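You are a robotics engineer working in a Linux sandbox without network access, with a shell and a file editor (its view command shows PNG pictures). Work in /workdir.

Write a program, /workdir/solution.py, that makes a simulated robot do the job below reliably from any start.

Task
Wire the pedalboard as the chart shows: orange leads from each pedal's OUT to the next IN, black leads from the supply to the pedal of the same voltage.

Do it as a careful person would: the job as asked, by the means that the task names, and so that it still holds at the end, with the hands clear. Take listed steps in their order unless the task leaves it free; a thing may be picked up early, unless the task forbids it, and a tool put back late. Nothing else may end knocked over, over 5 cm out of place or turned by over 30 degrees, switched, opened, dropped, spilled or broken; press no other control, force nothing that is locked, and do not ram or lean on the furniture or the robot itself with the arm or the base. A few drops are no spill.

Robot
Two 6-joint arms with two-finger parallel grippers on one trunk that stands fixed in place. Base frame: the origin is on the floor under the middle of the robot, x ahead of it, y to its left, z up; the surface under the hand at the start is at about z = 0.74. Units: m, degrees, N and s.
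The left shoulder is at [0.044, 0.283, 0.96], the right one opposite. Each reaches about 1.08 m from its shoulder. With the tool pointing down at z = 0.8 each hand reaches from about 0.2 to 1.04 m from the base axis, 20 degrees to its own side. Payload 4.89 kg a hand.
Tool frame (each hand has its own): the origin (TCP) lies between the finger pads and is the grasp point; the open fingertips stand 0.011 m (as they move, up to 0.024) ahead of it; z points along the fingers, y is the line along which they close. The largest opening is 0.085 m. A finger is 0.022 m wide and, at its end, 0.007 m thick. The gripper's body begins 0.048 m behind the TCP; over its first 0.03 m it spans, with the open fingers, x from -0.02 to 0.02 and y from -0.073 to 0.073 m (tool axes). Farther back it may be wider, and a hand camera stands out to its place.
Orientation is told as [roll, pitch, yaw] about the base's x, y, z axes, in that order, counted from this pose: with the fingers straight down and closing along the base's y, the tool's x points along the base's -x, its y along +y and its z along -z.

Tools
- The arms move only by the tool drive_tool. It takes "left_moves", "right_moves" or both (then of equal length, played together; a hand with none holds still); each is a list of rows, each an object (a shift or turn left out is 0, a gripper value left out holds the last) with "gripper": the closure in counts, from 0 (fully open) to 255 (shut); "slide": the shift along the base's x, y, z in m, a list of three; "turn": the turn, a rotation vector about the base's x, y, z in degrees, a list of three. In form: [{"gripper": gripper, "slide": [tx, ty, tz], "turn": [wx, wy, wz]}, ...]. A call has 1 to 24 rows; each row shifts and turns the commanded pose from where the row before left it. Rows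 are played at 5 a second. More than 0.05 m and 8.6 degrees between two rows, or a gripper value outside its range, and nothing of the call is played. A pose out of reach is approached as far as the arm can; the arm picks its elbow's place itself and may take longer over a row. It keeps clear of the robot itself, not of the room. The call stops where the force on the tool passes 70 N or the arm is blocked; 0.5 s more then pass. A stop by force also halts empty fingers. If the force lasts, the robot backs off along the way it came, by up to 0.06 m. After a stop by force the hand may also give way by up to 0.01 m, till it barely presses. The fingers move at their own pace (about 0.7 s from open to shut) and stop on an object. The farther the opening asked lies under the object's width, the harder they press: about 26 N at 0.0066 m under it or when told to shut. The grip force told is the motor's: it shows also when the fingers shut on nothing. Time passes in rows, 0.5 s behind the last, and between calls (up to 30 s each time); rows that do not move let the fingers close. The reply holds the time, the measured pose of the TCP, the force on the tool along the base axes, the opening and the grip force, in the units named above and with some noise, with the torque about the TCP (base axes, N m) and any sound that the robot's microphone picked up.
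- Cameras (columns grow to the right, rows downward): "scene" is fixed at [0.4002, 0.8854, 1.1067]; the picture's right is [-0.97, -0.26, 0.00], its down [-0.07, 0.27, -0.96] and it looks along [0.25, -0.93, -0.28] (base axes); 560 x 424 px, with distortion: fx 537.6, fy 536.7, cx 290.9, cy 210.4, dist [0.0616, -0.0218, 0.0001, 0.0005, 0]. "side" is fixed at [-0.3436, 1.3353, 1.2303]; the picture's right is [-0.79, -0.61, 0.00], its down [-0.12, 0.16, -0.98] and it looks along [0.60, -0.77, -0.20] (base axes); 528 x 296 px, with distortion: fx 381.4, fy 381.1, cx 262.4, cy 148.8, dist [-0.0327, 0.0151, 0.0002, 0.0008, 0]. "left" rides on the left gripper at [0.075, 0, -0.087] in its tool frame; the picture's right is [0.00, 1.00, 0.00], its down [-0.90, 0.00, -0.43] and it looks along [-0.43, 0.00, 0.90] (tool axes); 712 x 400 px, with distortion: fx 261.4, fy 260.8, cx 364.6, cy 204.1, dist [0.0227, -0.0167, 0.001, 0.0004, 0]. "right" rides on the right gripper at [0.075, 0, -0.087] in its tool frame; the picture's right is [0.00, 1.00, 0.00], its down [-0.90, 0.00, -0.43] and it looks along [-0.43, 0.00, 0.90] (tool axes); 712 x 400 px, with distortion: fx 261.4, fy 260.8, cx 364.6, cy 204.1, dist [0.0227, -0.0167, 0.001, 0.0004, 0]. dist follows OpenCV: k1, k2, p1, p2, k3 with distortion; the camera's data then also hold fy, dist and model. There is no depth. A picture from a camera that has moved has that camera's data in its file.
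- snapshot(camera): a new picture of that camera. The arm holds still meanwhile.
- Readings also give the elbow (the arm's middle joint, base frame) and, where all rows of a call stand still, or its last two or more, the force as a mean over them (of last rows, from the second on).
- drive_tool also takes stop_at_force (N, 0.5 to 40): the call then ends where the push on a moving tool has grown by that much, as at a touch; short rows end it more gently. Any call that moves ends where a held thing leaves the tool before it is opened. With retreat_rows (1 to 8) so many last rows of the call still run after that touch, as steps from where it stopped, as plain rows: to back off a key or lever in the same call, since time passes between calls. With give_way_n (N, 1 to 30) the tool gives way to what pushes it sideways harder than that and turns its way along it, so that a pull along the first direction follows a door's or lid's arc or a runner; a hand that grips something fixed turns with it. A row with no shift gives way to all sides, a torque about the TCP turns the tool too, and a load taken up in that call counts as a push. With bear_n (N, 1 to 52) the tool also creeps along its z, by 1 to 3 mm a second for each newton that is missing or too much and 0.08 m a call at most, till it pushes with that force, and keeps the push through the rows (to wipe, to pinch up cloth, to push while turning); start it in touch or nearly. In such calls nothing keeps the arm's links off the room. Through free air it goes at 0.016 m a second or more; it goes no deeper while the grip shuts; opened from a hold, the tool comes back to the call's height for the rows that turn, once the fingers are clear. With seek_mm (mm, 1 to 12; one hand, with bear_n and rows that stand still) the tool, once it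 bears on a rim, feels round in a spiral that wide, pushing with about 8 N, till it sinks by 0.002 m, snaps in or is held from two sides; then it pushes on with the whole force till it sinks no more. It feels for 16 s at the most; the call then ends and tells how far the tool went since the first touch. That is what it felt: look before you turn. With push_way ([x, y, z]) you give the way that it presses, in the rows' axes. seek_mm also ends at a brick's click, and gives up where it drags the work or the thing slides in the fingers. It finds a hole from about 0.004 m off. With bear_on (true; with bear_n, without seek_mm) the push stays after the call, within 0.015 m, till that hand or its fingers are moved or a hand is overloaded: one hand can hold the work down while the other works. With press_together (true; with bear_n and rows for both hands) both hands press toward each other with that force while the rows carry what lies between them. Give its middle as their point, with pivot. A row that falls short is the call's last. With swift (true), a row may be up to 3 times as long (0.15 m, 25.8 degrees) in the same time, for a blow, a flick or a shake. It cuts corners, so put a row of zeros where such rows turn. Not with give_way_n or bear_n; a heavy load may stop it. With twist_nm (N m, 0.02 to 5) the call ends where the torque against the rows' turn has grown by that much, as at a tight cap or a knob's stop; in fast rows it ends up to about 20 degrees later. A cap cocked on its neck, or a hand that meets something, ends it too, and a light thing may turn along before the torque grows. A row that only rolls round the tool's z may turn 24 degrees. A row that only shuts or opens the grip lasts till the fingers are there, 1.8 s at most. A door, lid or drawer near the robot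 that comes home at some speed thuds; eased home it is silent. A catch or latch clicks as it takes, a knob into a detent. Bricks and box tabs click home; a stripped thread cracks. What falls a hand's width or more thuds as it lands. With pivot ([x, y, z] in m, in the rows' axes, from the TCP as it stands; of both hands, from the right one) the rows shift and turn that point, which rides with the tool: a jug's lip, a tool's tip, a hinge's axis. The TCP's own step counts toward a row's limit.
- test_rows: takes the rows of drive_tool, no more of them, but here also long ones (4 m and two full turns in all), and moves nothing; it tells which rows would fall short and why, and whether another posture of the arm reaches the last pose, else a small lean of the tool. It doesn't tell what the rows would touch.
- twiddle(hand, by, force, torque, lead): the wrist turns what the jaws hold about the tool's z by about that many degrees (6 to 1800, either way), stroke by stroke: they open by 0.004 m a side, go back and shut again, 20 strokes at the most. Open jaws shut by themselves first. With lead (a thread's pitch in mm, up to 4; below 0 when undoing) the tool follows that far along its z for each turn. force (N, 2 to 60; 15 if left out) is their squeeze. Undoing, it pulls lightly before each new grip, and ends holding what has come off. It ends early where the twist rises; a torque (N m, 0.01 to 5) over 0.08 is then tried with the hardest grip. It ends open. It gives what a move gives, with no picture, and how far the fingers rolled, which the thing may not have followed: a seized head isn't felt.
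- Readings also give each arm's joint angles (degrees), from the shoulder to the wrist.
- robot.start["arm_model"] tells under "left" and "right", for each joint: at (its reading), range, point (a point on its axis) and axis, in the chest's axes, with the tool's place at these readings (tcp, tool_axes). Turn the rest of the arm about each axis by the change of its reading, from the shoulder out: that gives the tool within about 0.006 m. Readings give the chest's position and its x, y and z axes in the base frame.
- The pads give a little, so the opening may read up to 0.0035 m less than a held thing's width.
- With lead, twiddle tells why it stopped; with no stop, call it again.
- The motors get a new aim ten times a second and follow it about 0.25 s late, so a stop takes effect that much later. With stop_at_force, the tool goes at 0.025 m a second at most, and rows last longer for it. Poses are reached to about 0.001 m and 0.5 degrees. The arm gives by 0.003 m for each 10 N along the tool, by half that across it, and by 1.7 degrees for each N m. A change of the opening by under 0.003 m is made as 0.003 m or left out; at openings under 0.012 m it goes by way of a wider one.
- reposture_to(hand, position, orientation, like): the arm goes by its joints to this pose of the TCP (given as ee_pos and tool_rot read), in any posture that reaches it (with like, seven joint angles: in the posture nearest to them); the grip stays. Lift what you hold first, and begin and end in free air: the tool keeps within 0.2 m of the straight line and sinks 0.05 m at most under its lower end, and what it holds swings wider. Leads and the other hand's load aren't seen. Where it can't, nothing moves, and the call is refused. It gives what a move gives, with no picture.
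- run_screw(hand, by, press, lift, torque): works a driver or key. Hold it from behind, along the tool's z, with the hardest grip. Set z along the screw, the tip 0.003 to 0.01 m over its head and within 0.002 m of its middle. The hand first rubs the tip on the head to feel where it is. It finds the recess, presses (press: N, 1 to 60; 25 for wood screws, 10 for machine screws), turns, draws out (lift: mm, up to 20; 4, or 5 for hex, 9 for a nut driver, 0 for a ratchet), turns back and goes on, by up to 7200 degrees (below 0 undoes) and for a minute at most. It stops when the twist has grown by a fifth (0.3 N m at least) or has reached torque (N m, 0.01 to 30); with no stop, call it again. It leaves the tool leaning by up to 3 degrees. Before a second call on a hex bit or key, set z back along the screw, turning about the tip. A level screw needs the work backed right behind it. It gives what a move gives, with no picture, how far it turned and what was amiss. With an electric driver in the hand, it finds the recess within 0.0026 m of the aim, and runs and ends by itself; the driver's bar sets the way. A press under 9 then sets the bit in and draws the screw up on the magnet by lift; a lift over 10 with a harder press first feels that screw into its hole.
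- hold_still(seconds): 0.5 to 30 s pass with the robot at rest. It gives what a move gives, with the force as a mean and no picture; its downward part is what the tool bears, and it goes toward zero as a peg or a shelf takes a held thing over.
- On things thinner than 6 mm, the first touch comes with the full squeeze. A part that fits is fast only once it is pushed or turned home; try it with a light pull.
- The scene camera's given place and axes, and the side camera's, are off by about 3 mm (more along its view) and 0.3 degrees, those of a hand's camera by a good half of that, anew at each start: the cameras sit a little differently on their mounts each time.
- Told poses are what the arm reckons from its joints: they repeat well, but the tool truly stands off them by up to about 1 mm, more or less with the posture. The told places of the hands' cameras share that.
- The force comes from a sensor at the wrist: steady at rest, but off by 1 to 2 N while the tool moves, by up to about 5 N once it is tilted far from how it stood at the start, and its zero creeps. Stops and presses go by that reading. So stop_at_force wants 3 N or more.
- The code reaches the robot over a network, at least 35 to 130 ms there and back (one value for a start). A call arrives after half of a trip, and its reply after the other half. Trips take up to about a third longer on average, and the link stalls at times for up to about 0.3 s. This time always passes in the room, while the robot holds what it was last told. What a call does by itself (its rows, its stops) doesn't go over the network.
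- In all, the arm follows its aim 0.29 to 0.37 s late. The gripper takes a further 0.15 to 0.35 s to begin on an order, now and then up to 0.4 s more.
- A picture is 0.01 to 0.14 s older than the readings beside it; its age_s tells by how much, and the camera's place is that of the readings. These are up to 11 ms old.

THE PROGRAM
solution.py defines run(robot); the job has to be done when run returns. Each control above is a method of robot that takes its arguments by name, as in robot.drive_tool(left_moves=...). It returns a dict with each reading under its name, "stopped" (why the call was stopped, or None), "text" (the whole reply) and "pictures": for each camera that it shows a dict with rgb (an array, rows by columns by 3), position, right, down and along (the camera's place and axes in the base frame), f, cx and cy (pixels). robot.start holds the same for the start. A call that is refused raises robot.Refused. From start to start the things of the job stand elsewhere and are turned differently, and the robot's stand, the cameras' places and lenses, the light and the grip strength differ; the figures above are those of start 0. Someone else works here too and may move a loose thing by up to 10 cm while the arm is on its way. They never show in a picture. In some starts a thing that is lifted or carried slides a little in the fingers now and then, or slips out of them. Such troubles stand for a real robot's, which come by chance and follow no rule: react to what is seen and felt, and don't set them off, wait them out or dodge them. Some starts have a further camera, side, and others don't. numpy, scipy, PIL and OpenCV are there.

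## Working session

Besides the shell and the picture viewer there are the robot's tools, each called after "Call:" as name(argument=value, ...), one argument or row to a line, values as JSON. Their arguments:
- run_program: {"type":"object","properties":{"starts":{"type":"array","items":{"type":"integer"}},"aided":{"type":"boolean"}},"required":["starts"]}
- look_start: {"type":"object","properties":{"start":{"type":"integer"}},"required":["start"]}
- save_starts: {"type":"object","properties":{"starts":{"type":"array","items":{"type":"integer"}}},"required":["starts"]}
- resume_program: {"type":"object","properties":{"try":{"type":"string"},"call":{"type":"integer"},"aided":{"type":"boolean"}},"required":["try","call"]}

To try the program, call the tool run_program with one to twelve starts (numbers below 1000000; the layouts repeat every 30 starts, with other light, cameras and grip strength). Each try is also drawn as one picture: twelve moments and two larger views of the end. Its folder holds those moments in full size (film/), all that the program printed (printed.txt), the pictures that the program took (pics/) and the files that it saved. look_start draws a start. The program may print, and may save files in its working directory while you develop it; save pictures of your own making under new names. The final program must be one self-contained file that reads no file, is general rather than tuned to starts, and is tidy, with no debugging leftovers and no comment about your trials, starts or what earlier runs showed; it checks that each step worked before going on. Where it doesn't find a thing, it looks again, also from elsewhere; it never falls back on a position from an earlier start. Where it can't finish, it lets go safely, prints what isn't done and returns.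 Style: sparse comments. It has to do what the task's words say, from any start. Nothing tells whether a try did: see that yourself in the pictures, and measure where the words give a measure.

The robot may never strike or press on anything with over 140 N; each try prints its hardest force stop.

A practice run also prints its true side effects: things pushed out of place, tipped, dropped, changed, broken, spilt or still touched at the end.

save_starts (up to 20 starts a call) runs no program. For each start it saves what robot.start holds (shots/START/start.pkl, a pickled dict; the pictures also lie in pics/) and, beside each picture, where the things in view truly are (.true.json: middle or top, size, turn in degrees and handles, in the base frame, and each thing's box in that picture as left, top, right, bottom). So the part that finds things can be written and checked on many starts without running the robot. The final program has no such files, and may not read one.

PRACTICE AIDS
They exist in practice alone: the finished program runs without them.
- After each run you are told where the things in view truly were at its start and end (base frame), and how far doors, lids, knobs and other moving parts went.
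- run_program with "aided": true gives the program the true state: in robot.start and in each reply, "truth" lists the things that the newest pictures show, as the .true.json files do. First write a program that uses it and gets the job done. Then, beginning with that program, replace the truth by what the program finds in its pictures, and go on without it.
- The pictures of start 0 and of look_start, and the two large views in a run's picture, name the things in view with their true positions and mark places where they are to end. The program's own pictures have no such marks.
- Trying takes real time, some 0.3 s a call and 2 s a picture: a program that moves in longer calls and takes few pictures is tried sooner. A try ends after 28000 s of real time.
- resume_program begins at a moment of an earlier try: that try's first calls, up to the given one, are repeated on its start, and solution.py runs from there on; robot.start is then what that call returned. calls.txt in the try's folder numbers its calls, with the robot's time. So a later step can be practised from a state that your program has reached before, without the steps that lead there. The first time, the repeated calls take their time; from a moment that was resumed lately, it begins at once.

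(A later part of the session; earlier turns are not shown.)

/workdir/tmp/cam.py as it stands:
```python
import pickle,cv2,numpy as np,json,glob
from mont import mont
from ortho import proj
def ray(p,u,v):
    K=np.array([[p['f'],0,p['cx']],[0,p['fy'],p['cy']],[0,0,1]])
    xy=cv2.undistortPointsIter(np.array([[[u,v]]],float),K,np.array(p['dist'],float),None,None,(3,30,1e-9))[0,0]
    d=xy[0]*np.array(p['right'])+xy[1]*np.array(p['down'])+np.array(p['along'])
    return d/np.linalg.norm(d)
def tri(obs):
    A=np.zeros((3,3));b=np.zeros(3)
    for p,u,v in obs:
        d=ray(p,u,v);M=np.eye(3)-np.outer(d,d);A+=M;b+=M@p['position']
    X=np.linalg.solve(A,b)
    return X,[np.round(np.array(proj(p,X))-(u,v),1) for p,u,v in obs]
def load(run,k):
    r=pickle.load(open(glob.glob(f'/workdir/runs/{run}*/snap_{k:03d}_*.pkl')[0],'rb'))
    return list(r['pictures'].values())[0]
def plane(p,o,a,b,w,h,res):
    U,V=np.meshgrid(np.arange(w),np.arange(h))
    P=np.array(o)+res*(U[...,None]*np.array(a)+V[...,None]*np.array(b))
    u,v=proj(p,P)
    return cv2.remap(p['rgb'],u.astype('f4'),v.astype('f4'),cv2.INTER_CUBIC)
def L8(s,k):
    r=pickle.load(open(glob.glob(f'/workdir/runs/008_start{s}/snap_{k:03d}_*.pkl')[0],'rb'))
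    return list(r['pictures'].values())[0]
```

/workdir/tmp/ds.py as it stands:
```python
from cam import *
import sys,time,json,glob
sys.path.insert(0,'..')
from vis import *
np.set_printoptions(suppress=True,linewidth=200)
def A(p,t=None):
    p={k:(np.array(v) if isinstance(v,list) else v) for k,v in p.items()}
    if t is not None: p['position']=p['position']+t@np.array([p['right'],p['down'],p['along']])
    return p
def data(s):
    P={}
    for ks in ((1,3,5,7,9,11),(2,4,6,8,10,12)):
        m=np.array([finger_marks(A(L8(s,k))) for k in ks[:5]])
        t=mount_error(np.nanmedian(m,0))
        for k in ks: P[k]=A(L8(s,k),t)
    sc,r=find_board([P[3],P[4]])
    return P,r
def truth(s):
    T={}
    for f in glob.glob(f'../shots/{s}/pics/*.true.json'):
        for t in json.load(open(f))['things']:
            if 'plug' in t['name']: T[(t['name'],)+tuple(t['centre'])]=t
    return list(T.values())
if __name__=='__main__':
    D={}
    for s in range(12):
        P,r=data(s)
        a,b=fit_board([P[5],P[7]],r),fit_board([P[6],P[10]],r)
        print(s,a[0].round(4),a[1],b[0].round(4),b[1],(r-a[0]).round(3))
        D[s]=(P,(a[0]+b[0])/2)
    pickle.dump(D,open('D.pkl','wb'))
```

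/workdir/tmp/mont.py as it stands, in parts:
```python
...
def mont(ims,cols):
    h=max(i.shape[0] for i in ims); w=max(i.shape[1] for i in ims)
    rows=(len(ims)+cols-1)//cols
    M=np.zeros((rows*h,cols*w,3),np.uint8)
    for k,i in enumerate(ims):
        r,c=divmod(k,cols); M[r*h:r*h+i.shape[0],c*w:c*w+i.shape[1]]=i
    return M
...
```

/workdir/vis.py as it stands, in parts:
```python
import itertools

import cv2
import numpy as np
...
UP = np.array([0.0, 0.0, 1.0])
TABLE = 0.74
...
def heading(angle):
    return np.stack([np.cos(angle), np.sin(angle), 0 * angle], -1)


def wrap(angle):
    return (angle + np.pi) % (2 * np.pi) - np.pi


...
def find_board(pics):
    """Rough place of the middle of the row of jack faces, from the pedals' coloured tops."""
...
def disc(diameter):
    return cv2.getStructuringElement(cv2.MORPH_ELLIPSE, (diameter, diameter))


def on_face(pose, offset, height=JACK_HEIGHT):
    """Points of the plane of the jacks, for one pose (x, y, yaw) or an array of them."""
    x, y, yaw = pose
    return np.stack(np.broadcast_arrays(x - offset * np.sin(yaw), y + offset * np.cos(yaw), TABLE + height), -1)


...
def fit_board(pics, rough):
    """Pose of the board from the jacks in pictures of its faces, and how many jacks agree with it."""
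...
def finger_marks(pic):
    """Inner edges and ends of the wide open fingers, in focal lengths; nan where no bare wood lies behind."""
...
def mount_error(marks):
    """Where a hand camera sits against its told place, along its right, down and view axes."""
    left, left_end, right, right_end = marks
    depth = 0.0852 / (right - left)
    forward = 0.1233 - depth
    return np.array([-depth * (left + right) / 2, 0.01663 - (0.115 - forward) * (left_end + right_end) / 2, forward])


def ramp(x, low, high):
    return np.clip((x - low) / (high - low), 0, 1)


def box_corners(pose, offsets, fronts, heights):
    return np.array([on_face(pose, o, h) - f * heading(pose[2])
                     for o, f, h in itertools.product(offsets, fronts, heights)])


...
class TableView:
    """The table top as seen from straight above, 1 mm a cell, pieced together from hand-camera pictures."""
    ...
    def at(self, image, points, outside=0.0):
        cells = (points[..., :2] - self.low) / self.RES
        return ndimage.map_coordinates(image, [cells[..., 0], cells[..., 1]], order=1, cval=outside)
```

View /workdir/tmp/a.png

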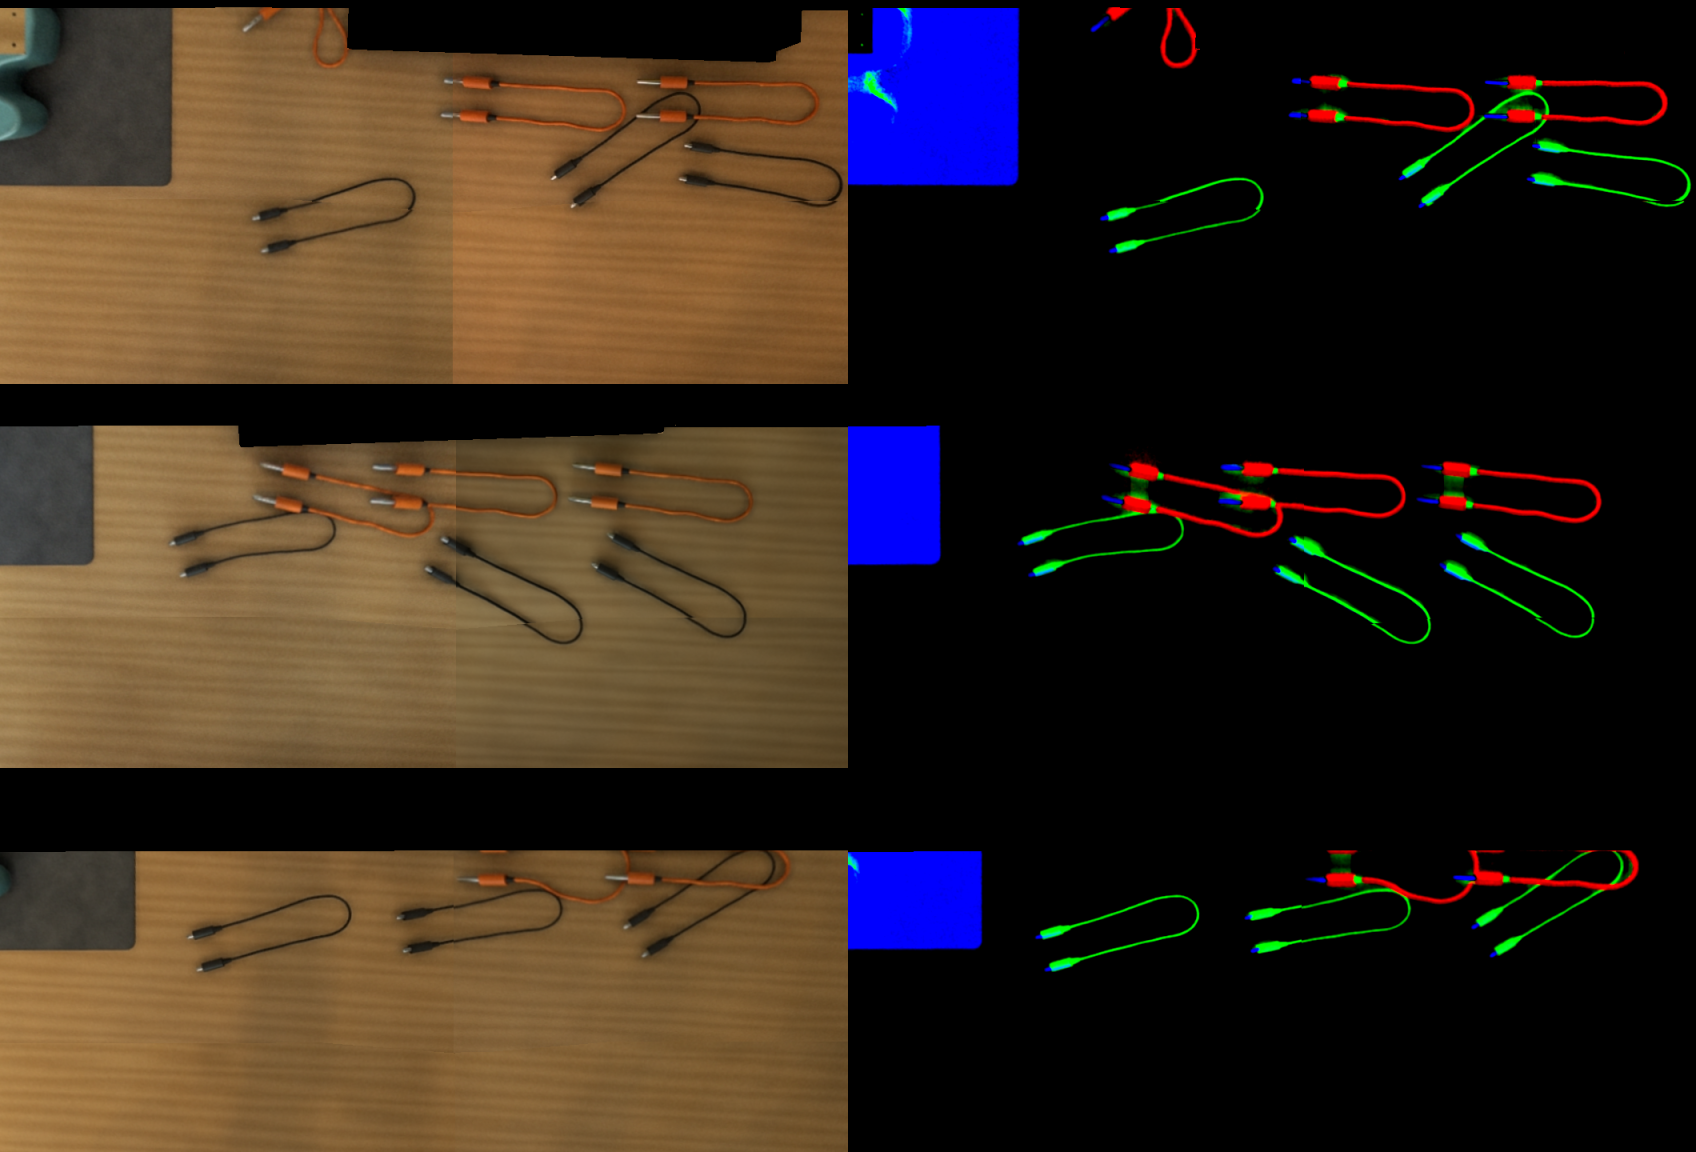

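```bash
cd /workdir/tmp; cat > v8.py <<'E'
from ds import *
ims=[]
for s in range(30):
    S=pickle.load(open(f'../shots/{s}/start.pkl','rb'))
    sc,r=find_board([A(S['pictures'][h]) for h in ('left','right')])
    n=heading(r[2])[:2]; t=heading(r[2]+np.pi/2)[:2]
    o=[]
    for kind in ('patch','power'):
        T=[q for q in truth(s) if q['name'].startswith(kind)]
        L=sorted((int(1e3*((np.array(q['centre'][:2])-r[:2])@t)),int(-1e3*((np.array(q['centre'][:2])-r[:2])@n)),int(q['centre'][2]*1e3)-740) for q in T)
        o.append(' '.join(f'{a},{b}'+(f'^{c}' if c>7 else '') for a,b,c in L))
    print(s,round(sc,1),r[:2].round(2),'|',o[0],'|',o[1])
E
python3 v8.py
```

```text
0 3.0 [0.73 0.03] | -223,16 -223,58 45,19^8 51,66 344,36 345,-5 | -16,177 4,141 137,179 158,215
1 2.9 [ 0.63 -0.14] | -136,71 -135,29 106,41 108,83 367,-30 395,-62 | -41,176 -17,143 337,260 350,219
2 2.9 [ 0.64 -0.06] | -187,81 -183,39 64,54 76,95 216,106 228,66 | 0,202 23,167 339,124 355,163
3 2.7 [ 0.68 -0.01] | -181,51 -175,93 67,43 71,85 208,40 218,81 | 0,143 21,179 326,160 339,120
4 3.0 [ 0.69 -0.02] | -219,83 -212,41 89,94 102,53 374,26 394,-11 | 82,164 95,203 408,165 411,123
5 3.1 [ 0.67 -0.05] | -173,40 -164,81 118,70 119,28 345,-25 354,9 | 139,161 143,119 301,196 327,164
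6 2.7 [ 0.72 -0.05] | -185,19 -183,61 0,67 1,25 372,12 376,-29 | 83,154 92,113 341,180 352,141
7 3.1 [ 0.63 -0.  ] | -149,45 -142,86 117,43 122,84 366,-22 369,-64 | 117,206 143,173 262,206 280,169
8 3.0 [0.69 0.03] | -179,33 -176,75 6,98 22,59 345,47 366,84 | 45,194 56,235 217,298 242,264
9 3.1 [ 0.68 -0.12] | -133,94 -126,52 105,28 107,70 346,-81 369,-46 | 158,145 175,108 293,202 296,160
10 2.8 [0.64 0.  ] | -198,41 -194,84 108,96 118,55 372,73 380,33 | 48,226 73,193 321,173 338,212
11 2.9 [0.77 0.03] | -163,48 -160,90 75,23 77,65 356,-10 358,-52 | 120,168 135,129 327,32 329,74
12 3.0 [ 0.68 -0.1 ] | -127,37 -125,79 86,42 88,84 321,79 325,37 | 84,204 87,162 331,164 353,129
13 3.2 [0.69 0.01] | -249,41 -242,82 59,45 59,87 374,49 376,6 | -5,215 11,177 257,160 264,202
14 3.0 [0.77 0.  ] | -155,35 -155,75 -8,26 -8,69 275,44 284,86 | 101,186 103,144 376,141 399,176
15 3.0 [0.69 0.01] | -238,95 -234,54 54,81 55,39 342,-23 357,14 | 17,178 34,216 293,230 298,272
16 3.0 [ 0.67 -0.03] | -242,43 -242,84 -29,80 -28,37 338,-41 339,0 | 51,73 69,110 344,128 365,92
17 3.1 [ 0.74 -0.04] | -239,57 -234,15 6,48 15,90 352,47 378,15 | 42,137 48,178 321,160 338,199
18 3.0 [ 0.74 -0.05] | -224,46 -220,88 10,55 12,97 203,80 204,38 | 93,107 97,66 249,182 261,222
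19 2.7 [ 0.77 -0.15] | -170,79 -168,37 126,88 130,46 418,89 433,50 | 86,180 92,138 395,135 398,177
20 3.0 [0.72 0.03] | -168,26 -163,68 -20,78 -5,38 330,69 355,36 | 101,124 114,85 294,204 297,246
21 2.8 [ 0.77 -0.06] | -233,26 -224,67 50,64 59,23 379,71 380,28 | 68,115 70,157 291,154 293,196
22 3.0 [ 0.7  -0.07] | -219,53 -218,97 -15,60 -4,101 279,88 298,51 | 103,100 125,135 405,107 414,148
23 3.0 [ 0.64 -0.08] | -174,52 -174,94 31,80 40,38 353,-33 355,8 | -46,160 -21,193 229,136 239,177
24 3.1 [0.64 0.03] | -164,89 -158,47 -1,45 4,87 332,-27 346,12 | -13,175 8,211 409,127 413,85
25 3.2 [ 0.68 -0.02] | -201,38 -200,80 58,76 62,34 343,-7 343,35 | 25,142 26,183 227,182 241,142
26 3.3 [0.72 0.04] | -211,79 -205,37 58,80 59,37 225,44 239,85 | -44,166 -29,127 366,29 389,64
27 2.9 [ 0.74 -0.  ] | -127,47 -120,89 88,42 88,84 390,49 407,10 | 42,191 49,150 318,287 324,245
28 2.8 [0.8  0.04] | -246,83 -241,41 62,43 65,85 371,46 379,5 | 116,127 119,168 269,281 293,245
29 3.1 [ 0.63 -0.07] | -168,93 -164,51 71,78 72,36 376,31 392,-7 | -47,202 -40,161 331,203 341,163
```

```bash
cd /workdir; python3 - <<'E'
s=open('vis.py').read()
s=s.replace("import itertools\n","import itertools\nfrom dataclasses import dataclass\n")
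s+='''

ORANGE, BLACK, METAL = range(3)


@dataclass(frozen=True)
class Kind:
    """A sort of lead. Lengths run along the plug from the middle of its body."""
    name: str
    colour: int
    radius: float
    shoulder: float
    pin: float
    tail: float
    cable: float
    pattern: tuple


# A pattern lists areas as (feature, weight, from, to along the plug, from, to beside its axis) in mm.
PATCH = Kind('orange', ORANGE, 0.007, 0.016, 0.030, 0.026, 0.33, (
    (ORANGE, 1.0, -14, 14, 0, 5), (ORANGE, -0.5, -12, 12, 9, 13), (ORANGE, -0.2, 18, 24, 0, 5),
    (ORANGE, -0.2, -24, -18, 0, 5), (BLACK, 0.25, -23, -18, 0, 2), (METAL, 0.25, 20, 42, 0, 1.5)))
POWER = Kind('black', BLACK, 0.006, 0.014, 0.0095, 0.023, 0.31, (
    (BLACK, 1.0, -12, 12, 0, 4), (BLACK, -0.5, -12, 12, 8, 12), (BLACK, -0.4, 16, 24, 0, 4),
    (BLACK, 0.25, -28, -15, 0, 1), (BLACK, -0.2, -28, -17, 6, 9), (METAL, 0.25, 16, 22, 0, 1.5)))


@dataclass(eq=False)
class Plug:
    kind: Kind
    place: np.ndarray
    yaw: float
    score: float = 0.0

    def point(self, along, beside=0.0):
        return (self.place + np.multiply.outer(along, heading(self.yaw)[:2])
                + np.multiply.outer(beside, heading(self.yaw + np.pi / 2)[:2]))


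def plug_scores(view, kind, poses):
    ahead = heading(poses[:, 2])[:, None, :2]
    side = ahead[..., ::-1] * [-1, 1]
    total = 0
    for feature, weight, back, front, inner, outer in kind.pattern:
        beside = np.linspace(inner, outer, 3)
        s, t = np.reshape(np.meshgrid(np.linspace(back, front, 7), np.r_[beside, -beside]), (2, -1, 1)) / 1000
        total = total + weight * view.at(view.maps[feature], poses[:, None, :2] + s * ahead + t * side).mean(1)
    return total


def find_plugs(view, kind):
    thick = cv2.GaussianBlur(view.maps[kind.colour], (0, 0), 4)
    peaks = np.argwhere((thick == cv2.dilate(thick, disc(13))) & (thick > 0.55))
    slide, yaw = np.reshape(np.meshgrid(np.linspace(-0.012, 0.012, 7), np.arange(36) * np.pi / 18), (2, -1))
    nudges = np.reshape(np.meshgrid(*[(-1, 0, 1)] * 3), (3, -1)).T * [0.002, 0.002, 0.07]
    found = []
    for peak in peaks[np.argsort(-thick[tuple(peaks.T)])][:60]:
        poses = np.column_stack([view.low + peak * view.RES + slide[:, None] * heading(yaw)[:, :2], yaw])
        for scale in (1, 1, 1, 0.5, 0.5, 0.25, 0.25, 0):
            scores = plug_scores(view, kind, poses)
            best = poses[scores.argmax()]
            poses = best + scale * nudges
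        found.append(Plug(kind, best[:2], wrap(best[2]), scores.max()))
    plugs = []
    for plug in sorted(found, key=lambda p: -p.score):
        gaps = [np.linalg.norm(other.point(np.linspace(-0.02, 0.016, 10)) - plug.place, axis=1).min() for other in plugs]
        if plug.score > 0.6 and min(gaps, default=1) > 0.009:
            plugs.append(plug)
    return plugs


def trace(view, start, ends):
    """Follows a plug's cable with a beam search; gives (cost, path) for its ending at each of the other plugs."""
    kind, step = start.kind, 0.005
    own = ramp(cv2.GaussianBlur(view.maps[kind.colour], (0, 0), 1.2), 0.05, 0.55)
    covered = np.maximum(cv2.GaussianBlur(view.maps[1 - kind.colour], (0, 0), 1.2), ~view.seen)
    miss = 1 - np.maximum(own, 0.6 * covered)
    bends = np.array([0, 0.1, -0.1, 0.22, -0.22, 0.36, -0.36, 0.55, -0.55])
    paths = start.point(np.full(5, -kind.tail), np.linspace(-0.004, 0.004, 5))[:, None]
    yaws, costs = np.full(5, start.yaw + np.pi), np.zeros(5)
    best = [(np.inf, None)] * len(ends)
    for count in range(1, int(1.15 * kind.cable / step)):
        yaw = (yaws[:, None] + bends).ravel()
        parent = np.repeat(np.arange(len(yaws)), len(bends))
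        move = step * heading(yaw)[:, :2]
        head = paths[parent, -1] + move
        cost = (costs[:, None] + 2.5 * bends ** 2).ravel()
        cost += (view.at(miss, head, 0.5) + view.at(miss, head - move / 2, 0.5)) / 2
        order = np.argsort(cost)
        cell = np.round(np.column_stack([head / 0.002, wrap(yaw) / 0.2])).astype('i8') @ [1 << 24, 1 << 12, 1]
        keep = order[np.sort(np.unique(cell[order], return_index=True)[1])[:400]]
        paths = np.concatenate([paths[parent[keep]], head[keep, None]], 1)
        yaws, costs = yaw[keep], cost[keep]
        for i, end in enumerate(ends):
            gap = np.linalg.norm(paths[:, -1] - end.point(-kind.tail), axis=1)
            total = (costs + gap / 0.003 + 2 * wrap(yaws - end.yaw) ** 2
                     + ((count * step + gap - kind.cable) / 0.025) ** 2)
            if total.min() < best[i][0]:
                best[i] = (total.min(), paths[total.argmin()])
    return best
'''
open('vis.py','w').write(s)
E
cd tmp; cat > v7.py <<'E'
from ds import *
D=pickle.load(open('D.pkl','rb')); ims=[]
for s in map(int,sys.argv[1:]):
    P,pose=D[s]; t0=time.time()
    V=TableView([P[k] for k in (1,2,3,4)],(pose[0]-0.42,-0.55),(pose[0]+0.15,0.56),[box_corners(pose,(-0.258,0.27),(0.009,-0.3),(0,0.016)),box_corners(pose,(-0.25,0.262),(0.002,-0.3),(0,0.08))])
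    im=V.rgb[...,::-1].astype('u1').copy()
    px=lambda p:tuple(int(v) for v in np.round((p-V.low)/V.RES)[::-1])
    T=truth(s)
    for kind,nm,off in ((PATCH,'patch',0.010),(POWER,'power',0.0)):
        pl=find_plugs(V,kind); out=[]
        for p in pl:
            cv2.line(im,px(p.point(0)),px(p.point(.04)),(0,255,0),1)
            e=min((np.array(t['centre'][:2])-p.point(off) for t in T if t['name'].startswith(nm)),key=np.linalg.norm)
            out.append(f"{p.score:.2f}"+(f"({1e3*e@heading(p.yaw)[:2]:.0f},{1e3*e@heading(p.yaw+np.pi/2)[:2]:.0f})" if np.linalg.norm(e)<.02 else ''))
        tr=[]
        for p in pl:
            b=trace(V,p,[q for q in pl if q is not p]); c=sorted(x[0] for x in b); path=min(b,key=lambda x:x[0])[1]
            cv2.polylines(im,[np.array([px(q) for q in path])],False,(255,255,0),1); tr.append(f"{c[0]:.0f}/{c[1]:.0f}:{len(path)*5-5}")
        print(s,nm,' '.join(out),'|',' '.join(tr))
    ims+=[im[::-1,::-1][:480]]
print(time.time()-t0)
cv2.imwrite('a.png',cv2.resize(mont(ims,2),None,fx=.7,fy=.7,interpolation=cv2.INTER_AREA))
E
python3 v7.py 0 1 2 3 4 5 7 8 9 10
```

```text
0 patch 1.34(-1,1) 1.33(4,-0) 0.92 0.72 | 64/90:370 30/30:215 46/53:170 69/69:155
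0 power 1.39(2,-0) 1.36(1,-1) 1.28(3,0) 1.28(2,1) 1.24 1.22 | 7/46:345 7/48:345 5/44:340 6/39:340 7/77:345 7/76:345
1 patch 1.42(0,-2) 1.37(0,-2) 1.35(-3,-1) 1.29(-4,-2) 0.75(-3,-2) | 2/94:330 2/96:335 3/37:350 3/37:345 72/74:120
1 power 1.40(-1,-2) 1.40(0,-1) 1.39(1,-2) 1.39(-1,-1) 1.33 1.32 1.18 0.73 0.67 | 7/21:340 9/90:340 9/86:340 7/23:340 4/62:340 4/61:340 74/101:70 69/145:80 30/31:180
2 patch 1.45(1,-0) 1.43(1,1) 1.43(1,-0) 1.40(1,0) 1.38(-1,-0) 1.35(0,-1) 0.72 0.66(13,-15) | 6/18:330 2/58:330 6/13:325 2/42:330 2/16:340 2/24:340 29/32:250 34/35:200
2 power 1.44(1,-0) 1.38 1.36 1.33(2,1) 1.31(0,1) 1.27(1,1) 0.88 | 10/40:345 12/80:340 12/83:340 10/30:345 5/67:345 4/75:345 105/107:5
3 patch 1.33(1,-1) 1.29(1,-2) 1.28(0,-1) 1.27(2,-1) 1.17(1,-1) 1.15(2,-1) 0.78 0.72 0.60 | 2/93:340 2/93:335 3/21:330 2/10:340 3/17:330 2/13:340 19/21:265 34/35:200 9/26:350
3 power 1.30(1,-1) 1.29(1,-1) 1.28(-0,-2) 1.28(0,-1) 1.21 1.21 0.61 | 6/37:350 6/27:350 10/27:345 10/22:345 5/86:345 5/84:345 39/39:160
4 patch 1.41(1,-2) 1.41(2,-1) 1.31(-2,-2) 1.31(2,-2) 1.29(2,-1) | 2/110:330 2/111:330 51/65:265 4/58:335 5/58:335
4 power 1.36(2,-1) 1.35 1.31 1.31(1,-2) 1.24(-1,-2) 1.23(-1,-1) | 10/26:350 9/84:345 9/88:340 9/27:350 6/65:345 5/63:345
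5 patch 1.30(2,-3) 1.27(-0,-2) 1.27(2,-2) 1.26(0,-3) 1.25(-1,-2) 0.93(-1,-10) 0.73 0.72 0.66 0.66 0.61 0.60 | 2/15:335 2/21:335 2/15:335 2/17:335 2/22:335 3/14:335 59/62:180 55/62:215 19/19:265 19/21:245 16/19:255 40/49:195
5 power 1.42(-3,-1) 1.41(-3,-1) 1.37(-0,-3) 1.35(0,-3) 1.34 1.32 | 7/27:345 7/34:345 5/64:350 5/63:350 6/122:340 6/123:340
7 patch 1.42(3,-2) 1.40(2,-2) 1.35(-1,-2) 1.35(-1,-1) 1.31(0,-1) 0.72 | 3/5:335 2/12:335 43/52:260 2/91:340 3/92:340 5/15:295
7 power 1.44(1,-3) 1.42(-1,-2) 1.37(0,-2) 1.34(-0,-2) 1.33 1.25 | 5/24:345 5/13:340 7/46:350 7/13:350 15/89:345 15/86:345
8 patch 1.33(0,-2) 1.30(0,-3) 1.28(-2,-1) 1.28(-3,-1) 1.23(1,0) 1.20(1,1) | 3/85:335 2/86:335 3/91:340 2/82:340 29/31:240 27/32:240
8 power 1.40(0,0) 1.39(0,-1) 1.37(-0,1) 1.35(1,0) 1.32 1.22 | 7/27:345 7/23:345 8/19:350 9/23:350 5/77:345 5/20:345
9 patch 1.43(-1,-1) 1.41(-0,-1) 1.26(-3,-1) 1.25(-2,-0) 0.66 | 2/82:335 2/82:335 2/19:345 2/9:340 10/18:265
9 power 1.38(2,-0) 1.37(3,-0) 1.33(1,-1) 1.33(2,-1) 1.30 1.28 0.71 | 8/24:335 7/25:340 6/41:345 6/49:340 9/85:345 9/88:340 181/196:5
10 patch 1.42(1,-1) 1.39(1,-2) 1.37(2,-1) 1.34(-1,0) 1.34(2,-2) 1.32(-1,-1) | 2/57:340 2/58:340 2/109:330 40/53:265 3/110:335 45/51:180
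10 power 1.35(0,-1) 1.32(2,-0) 1.31 1.24 1.23(1,1) 1.05(0,2) | 8/53:350 8/54:350 8/97:340 9/96:340 10/50:345 10/53:345
1.3197181224822998
```

View /workdir/tmp/a.png

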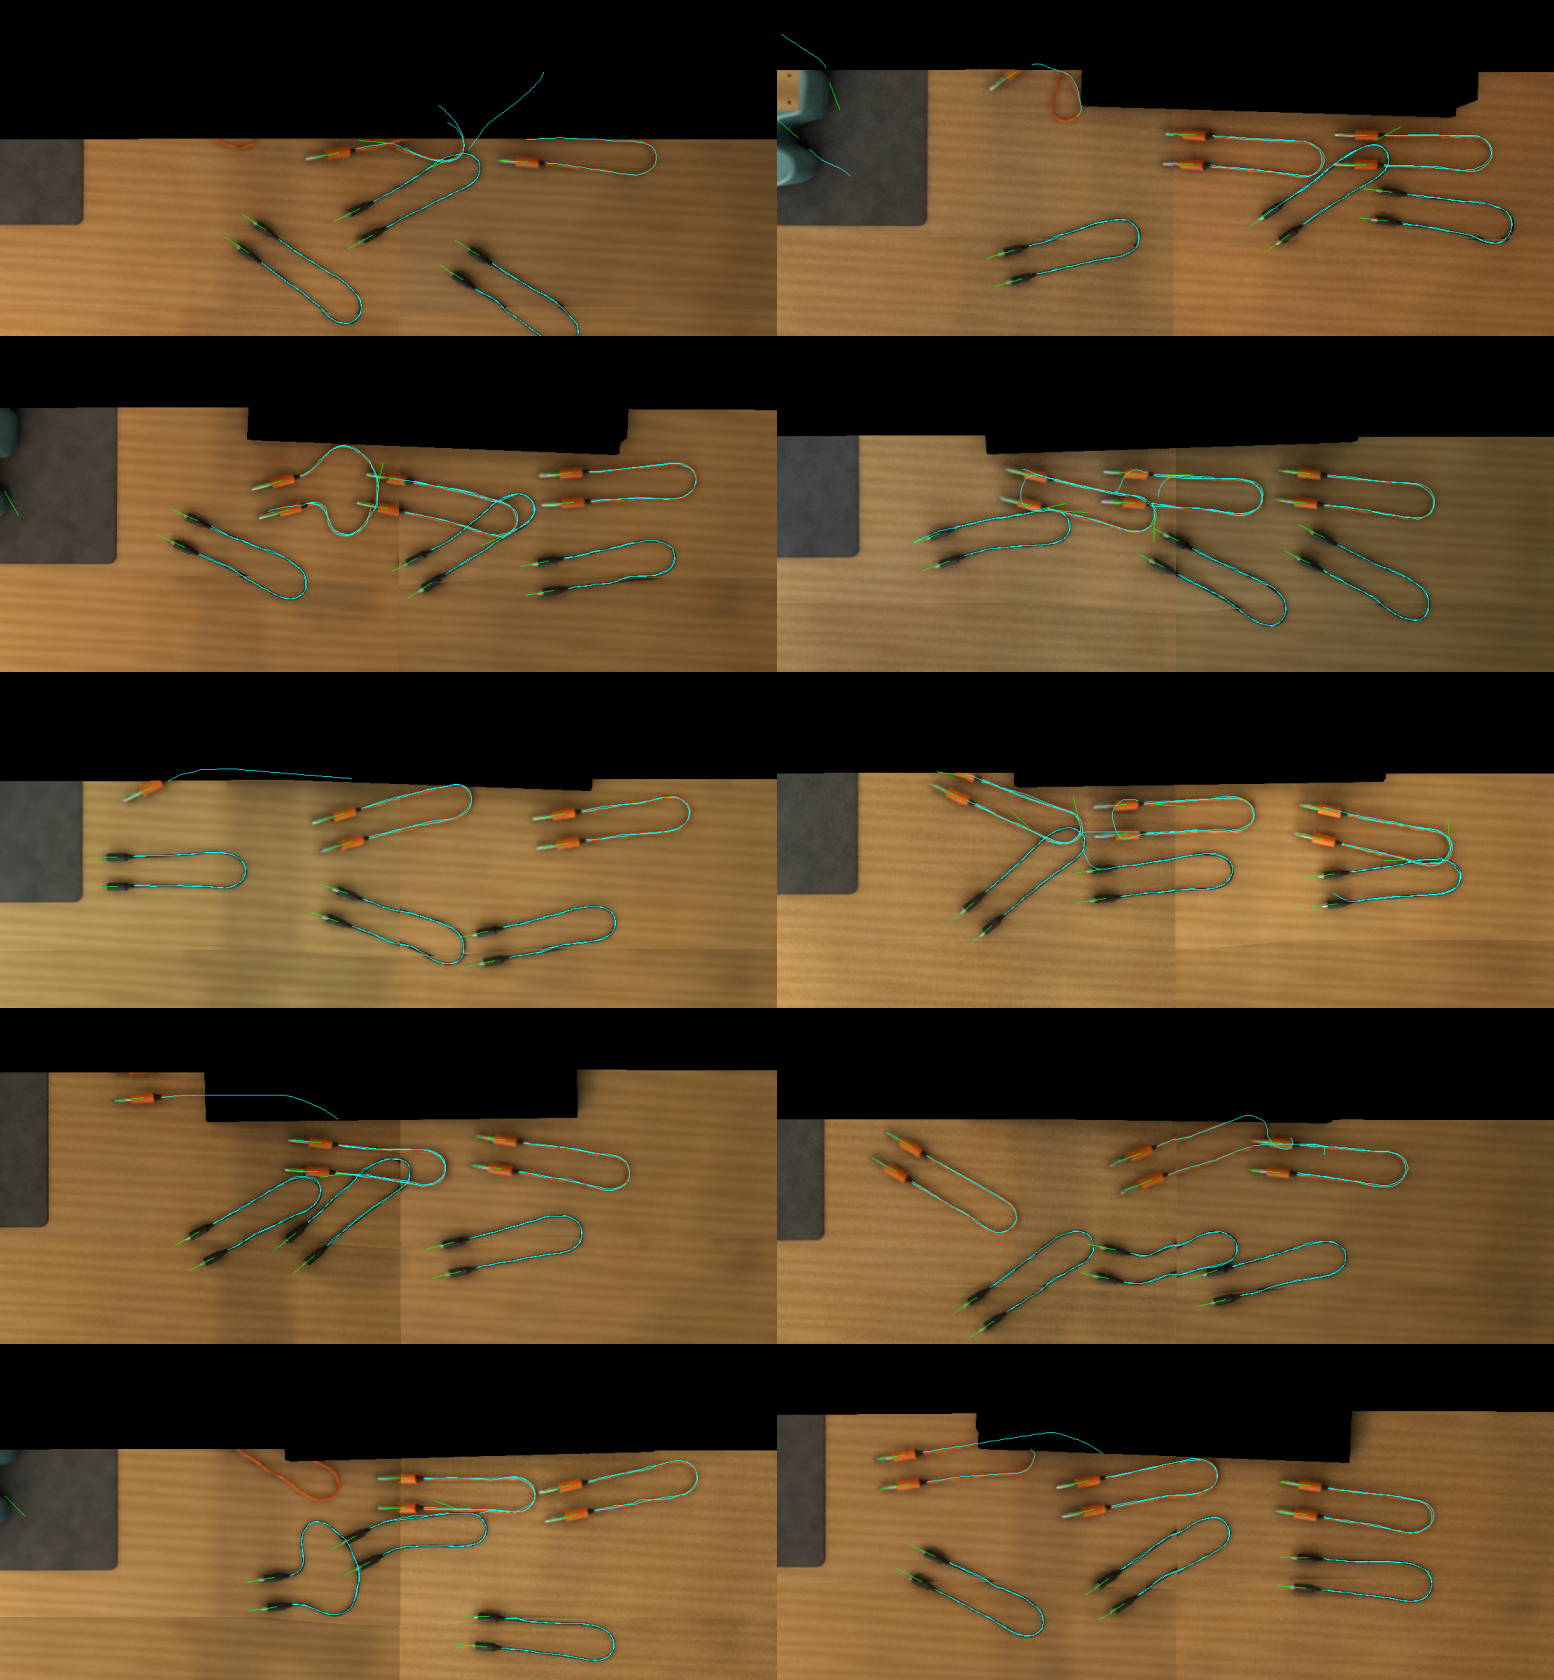

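```bash
cd /workdir; sed -i 's/0.026, 0.33, (/0.026, 0.335, (/; s/0.023, 0.31, (/0.023, 0.345, (/; s/plug.score > 0.6/plug.score > 0.8/' vis.py; cat > arm.py <<'E'


TOOL_DOWN = np.diag([-1.0, 1.0, -1.0])
FINGERTIP = 0.0243
OPEN, READY, AJAR, SHUT = 0, 170, 190, 255
STILL = [{}]


class Setback(Exception):
    """A step did not work; the hands let go and the table is looked at afresh."""


class Arm:
    def __init__(self, robot, side):
        self.robot, self.side = robot, side
        self.sign = 1 if side == 'left' else -1
        self.reply = robot.start
        self.mount = np.zeros(3)
        self.yaw, self.pitch = np.radians(self.read('tool_rot'))[[2, 1]]

    def read(self, name):
        return np.array(self.reply[f'{self.side}_{name}'], float)

    @property
    def place(self):
        return self.read('ee_pos')

    @property
    def width(self):
        return float(self.read('grip_width'))

    def reaches(self, place):
        return np.hypot(place[0] - 0.06, place[1] - 0.42 * self.sign) < 0.88 and np.hypot(*place[:2]) > 0.27

    def wrist_yaw(self, place, yaw):
        """The yaw as the wrist has to wind to it there, or None where the wrist cannot."""
        straight = np.arctan2(place[1] - 0.283 * self.sign, place[0] - 0.044)
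        turn = wrap(yaw - straight)
        return straight + turn if abs(turn) < np.radians(158) else None

    def rows(self, place, yaw=None, pitch=0.0, step=0.048):
        now = Rotation.from_euler('xyz', self.read('tool_rot'), degrees=True)
        start = self.yaw + wrap(now.as_euler('xyz')[2] - self.yaw)
        self.yaw = self.yaw if yaw is None else yaw
        shift = place - self.place
        swing = abs(self.yaw - start) + abs(pitch - now.as_euler('xyz')[1])
        count = int(np.ceil(max(np.linalg.norm(shift) / step, swing / np.radians(8), 1)))
        tilts = np.linspace(now.as_euler('xyz')[:2], [0, pitch], count + 1)
        poses = Rotation.from_euler('xyz', np.column_stack([tilts, np.linspace(start, self.yaw, count + 1)]))
        turns = (poses[1:] * poses[:-1].inv()).as_rotvec(degrees=True)
        return [{'slide': (shift / count).tolist(), 'turn': turn.tolist()} for turn in turns]

    def drive(self, rows, **options):
        for i in range(0, len(rows), 24):
            self.reply = self.robot.drive_tool(**{self.side + '_moves': rows[i:i + 24]}, **options)
            if self.reply['stopped']:
                return False
        return True

    def go(self, place, yaw=None, pitch=0.0, step=0.048, grip=None, **options):
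        rows = self.rows(place, yaw, pitch, step)
        if grip is not None:
            rows[0]['gripper'] = grip
        return self.drive(rows + STILL, **options)

    def shift(self, way, step=0.003, **options):
        count = max(1, int(np.ceil(np.linalg.norm(way) / step)))
        return self.drive([{'slide': (way / count).tolist()}] * count, **options)

    def grip(self, closure):
        self.drive([{'gripper': closure}] + STILL)

    def look(self):
        pic = dict(self.robot.snapshot(camera=self.side)['pictures'][self.side])
        for key in ('position', 'right', 'down', 'along'):
            pic[key] = np.array(pic[key], float)
        pic['position'] = pic['position'] + self.mount @ [pic['right'], pic['down'], pic['along']]
        return pic


class Job:
    def __init__(self, robot):
        self.robot = robot
        self.arms = [Arm(robot, 'left'), Arm(robot, 'right')]
        self.poses = {}
        self.pose = None

    def at(self, offset, front, height=0.0):
        return on_face(self.pose, offset, height) - np.multiply.outer(front, heading(self.pose[2]))

    def on_board(self, place):
        """(offset along the board, distance in front of its faces) of a place."""
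        way = place[..., :2] - self.pose[:2]
        return way @ heading(self.pose[2] + np.pi / 2)[:2], -way @ heading(self.pose[2])[:2]

    def move_both(self, places, pitch=0.0, grip=None):
        moves = [arm.rows(place, 0.0, pitch) for arm, place in zip(self.arms, places)]
        count = max(map(len, moves)) + 1
        for rows in moves:
            rows += STILL * (count - len(rows))
            if grip is not None:
                rows[0]['gripper'] = grip
        for i in range(0, count, 24):
            reply = self.robot.drive_tool(left_moves=moves[0][i:i + 24], right_moves=moves[1][i:i + 24])
        for arm in self.arms:
            arm.reply = reply

    def calibrate(self, near):
        """Finds how each hand camera sits from its fingers, seen twice alike over bare wood."""
        seen = {arm: [] for arm in self.arms}
        for i in range(8):
            self.move_both([np.array([near + 0.015 * (i % 2), arm.sign * (0.2 + 0.025 * i), TABLE + 0.16])
                            for arm in self.arms], grip=OPEN)
            for arm in list(seen):
                marks = np.array(finger_marks(arm.look()))
                alike = [old for old in seen[arm] if np.abs(old - marks).max() < 0.002]
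                seen[arm].append(marks)
                if alike:
                    arm.mount = mount_error((alike[0] + marks) / 2)
                    del seen[arm]
            if not seen:
                return

    def measure_board(self):
        score, rough = find_board([self.robot.start['pictures'][arm.side] for arm in self.arms])
        for x in (0.55, 0.7, 0.45):
            if score > 1.8:
                break
            self.move_both([np.array([x, arm.sign * 0.22, TABLE + 0.35]) for arm in self.arms], grip=OPEN)
            score, rough = find_board([arm.look() for arm in self.arms])
        if score <= 1.8:
            raise Setback('the pedalboard was not found')
        self.pose = rough
        self.calibrate(max(rough[0] - 0.38, 0.3))
        pics = {arm: [] for arm in self.arms}
        for offsets in ((0.30, -0.03), (0.17, -0.17), (0.03, -0.30)):
            self.move_both([self.at(offset, 0.08, 0.115) for offset in offsets], np.radians(-35))
            for arm, offset in zip(self.arms, offsets):
                if abs(offset) < 0.2:
                    pics[arm].append(arm.look())
        for arm in self.arms:
            self.poses[arm], agreeing = fit_board(pics[arm], rough)
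            print(arm.side, arm.mount.round(4), self.poses[arm].round(4), agreeing)
            if agreeing < 9:
                raise Setback('the jacks were not found')
        self.pose = np.mean(list(self.poses.values()), 0)

    def hidden(self):
        return [box_corners(self.pose, (-0.258, 0.27), (0.009, -0.3), (0, 0.016)),
                box_corners(self.pose, (-0.25, 0.262), (0.002, -0.3), (0, 0.08))]

    def view_table(self):
        pics = []
        for front in (-0.015, 0.27):
            self.move_both([self.at(0.27, front, 0.29), self.at(-0.2, front, 0.29)], grip=READY)
            pics += [arm.look() for arm in self.arms]
        x, y = self.pose[:2]
        return TableView(pics, (x - 0.42, y - 0.55), (x + 0.15, y + 0.6), self.hidden())

    def pick(self, arm, plug):
        """Takes a plug by its body from above; gives the TCP's height over the plug's axis."""
        kind = plug.kind
        arm.go(np.append(plug.point(0.02), TABLE + 0.13), arm.wrist_yaw(plug.place, plug.yaw), grip=READY)
        view = TableView([arm.look()], plug.place - 0.1, plug.place + 0.1, self.hidden())
        near = [p for p in find_plugs(view, kind) if np.linalg.norm(p.place - plug.place) < 0.015]
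        if not near:
            raise Setback('the plug is no longer there')
        print('close', (near[0].place - plug.place).round(4), round(np.degrees(near[0].yaw - plug.yaw), 1), round(near[0].score, 2))
        plug = near[0]
        spot = plug.point(kind.shoulder - 0.016)
        arm.go(np.append(spot, TABLE + 0.048), arm.wrist_yaw(plug.place, plug.yaw))
        ok = arm.go(np.append(spot, TABLE + FINGERTIP + 0.0012), step=0.005, stop_at_force=6)
        arm.grip(SHUT)
        print('grip', ok, arm.width, arm.place, arm.read('ft_force'), arm.read('grasp_force'))
        return arm.place[2] - TABLE - kind.radius
E
cat > exp1.py <<'E'

def run(robot):
    j = Job(robot)
    j.measure_board()
    V = j.view_table()
    which = int(abs(j.pose[1]) * 1e3) % 1
    kind = KIND
    pl = [p for p in find_plugs(V, kind) if j.on_board(p.place)[1] > 0.06]
    p = min(pl, key=lambda p: np.linalg.norm(p.place - j.at(0.1, 0.05)[:2]))
    arm = j.arms[0]
    drop = j.pick(arm, p)
    arm.look()
    pose = j.poses[arm]; n = heading(pose[2]); t = heading(pose[2] + np.pi / 2)
    off = 0.106 if kind is POWER else 0.075
    if kind is POWER and j.pose[0] < 0.7: off = 0.031
    pre = on_face(pose, off) + drop * UP - (0.016 + kind.pin + 0.006) * n
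    arm.go(arm.place + 0.05 * UP)
    arm.go(pre + 0.03 * UP - 0.02 * n, pose[2], step=0.03)
    arm.go(pre + 0.03 * UP)
    arm.go(pre, step=0.005, stop_at_force=6)
    arm.look()
    f0 = arm.read('ft_force')
    def rel(): return (1e3 * np.array([(arm.place - pre) @ n - 0.006, (arm.place - pre) @ t, (arm.place - pre)[2]])).round(1)
    def F(): 
        f = arm.read('ft_force') - f0
        return np.array([f @ n, f @ t, f[2]]).round(1)
    np.set_printoptions(suppress=True)
    arm.shift(0.002 * n)
    for k in range(int(kind.pin * 1000) + 14):
        arm.shift(0.001 * n)
        print(k, rel(), F(), 'snap' in arm.reply['text'])
        if F()[0] < -28: break
    arm.look()
    for dl, dz in ((1, 0), (-1, 0), (0, 1), (0, -1), (2, 0), (-2, 0), (0, 2), (0, -2), (3, 0), (0, -3), (0, 0)):
        arm.shift(-(kind.pin + 0.016) * n)
        q = pre + 1e-3 * (dl * t + dz * UP)
        arm.go(q); arm.go(q)
        ok = arm.shift((kind.pin + 0.011) * n, step=0.002, stop_at_force=FMAX)
        print((dl, dz), ok, rel(), F(), 'snap' in arm.reply['text'], arm.width)
    arm.look()
    print(arm.reply['text'])
E
(cat vis.py arm.py; echo "KIND=POWER; FMAX=16"; cat exp1.py) > solution.py; python3 -c "import solution"
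```

```text
(no output)
```

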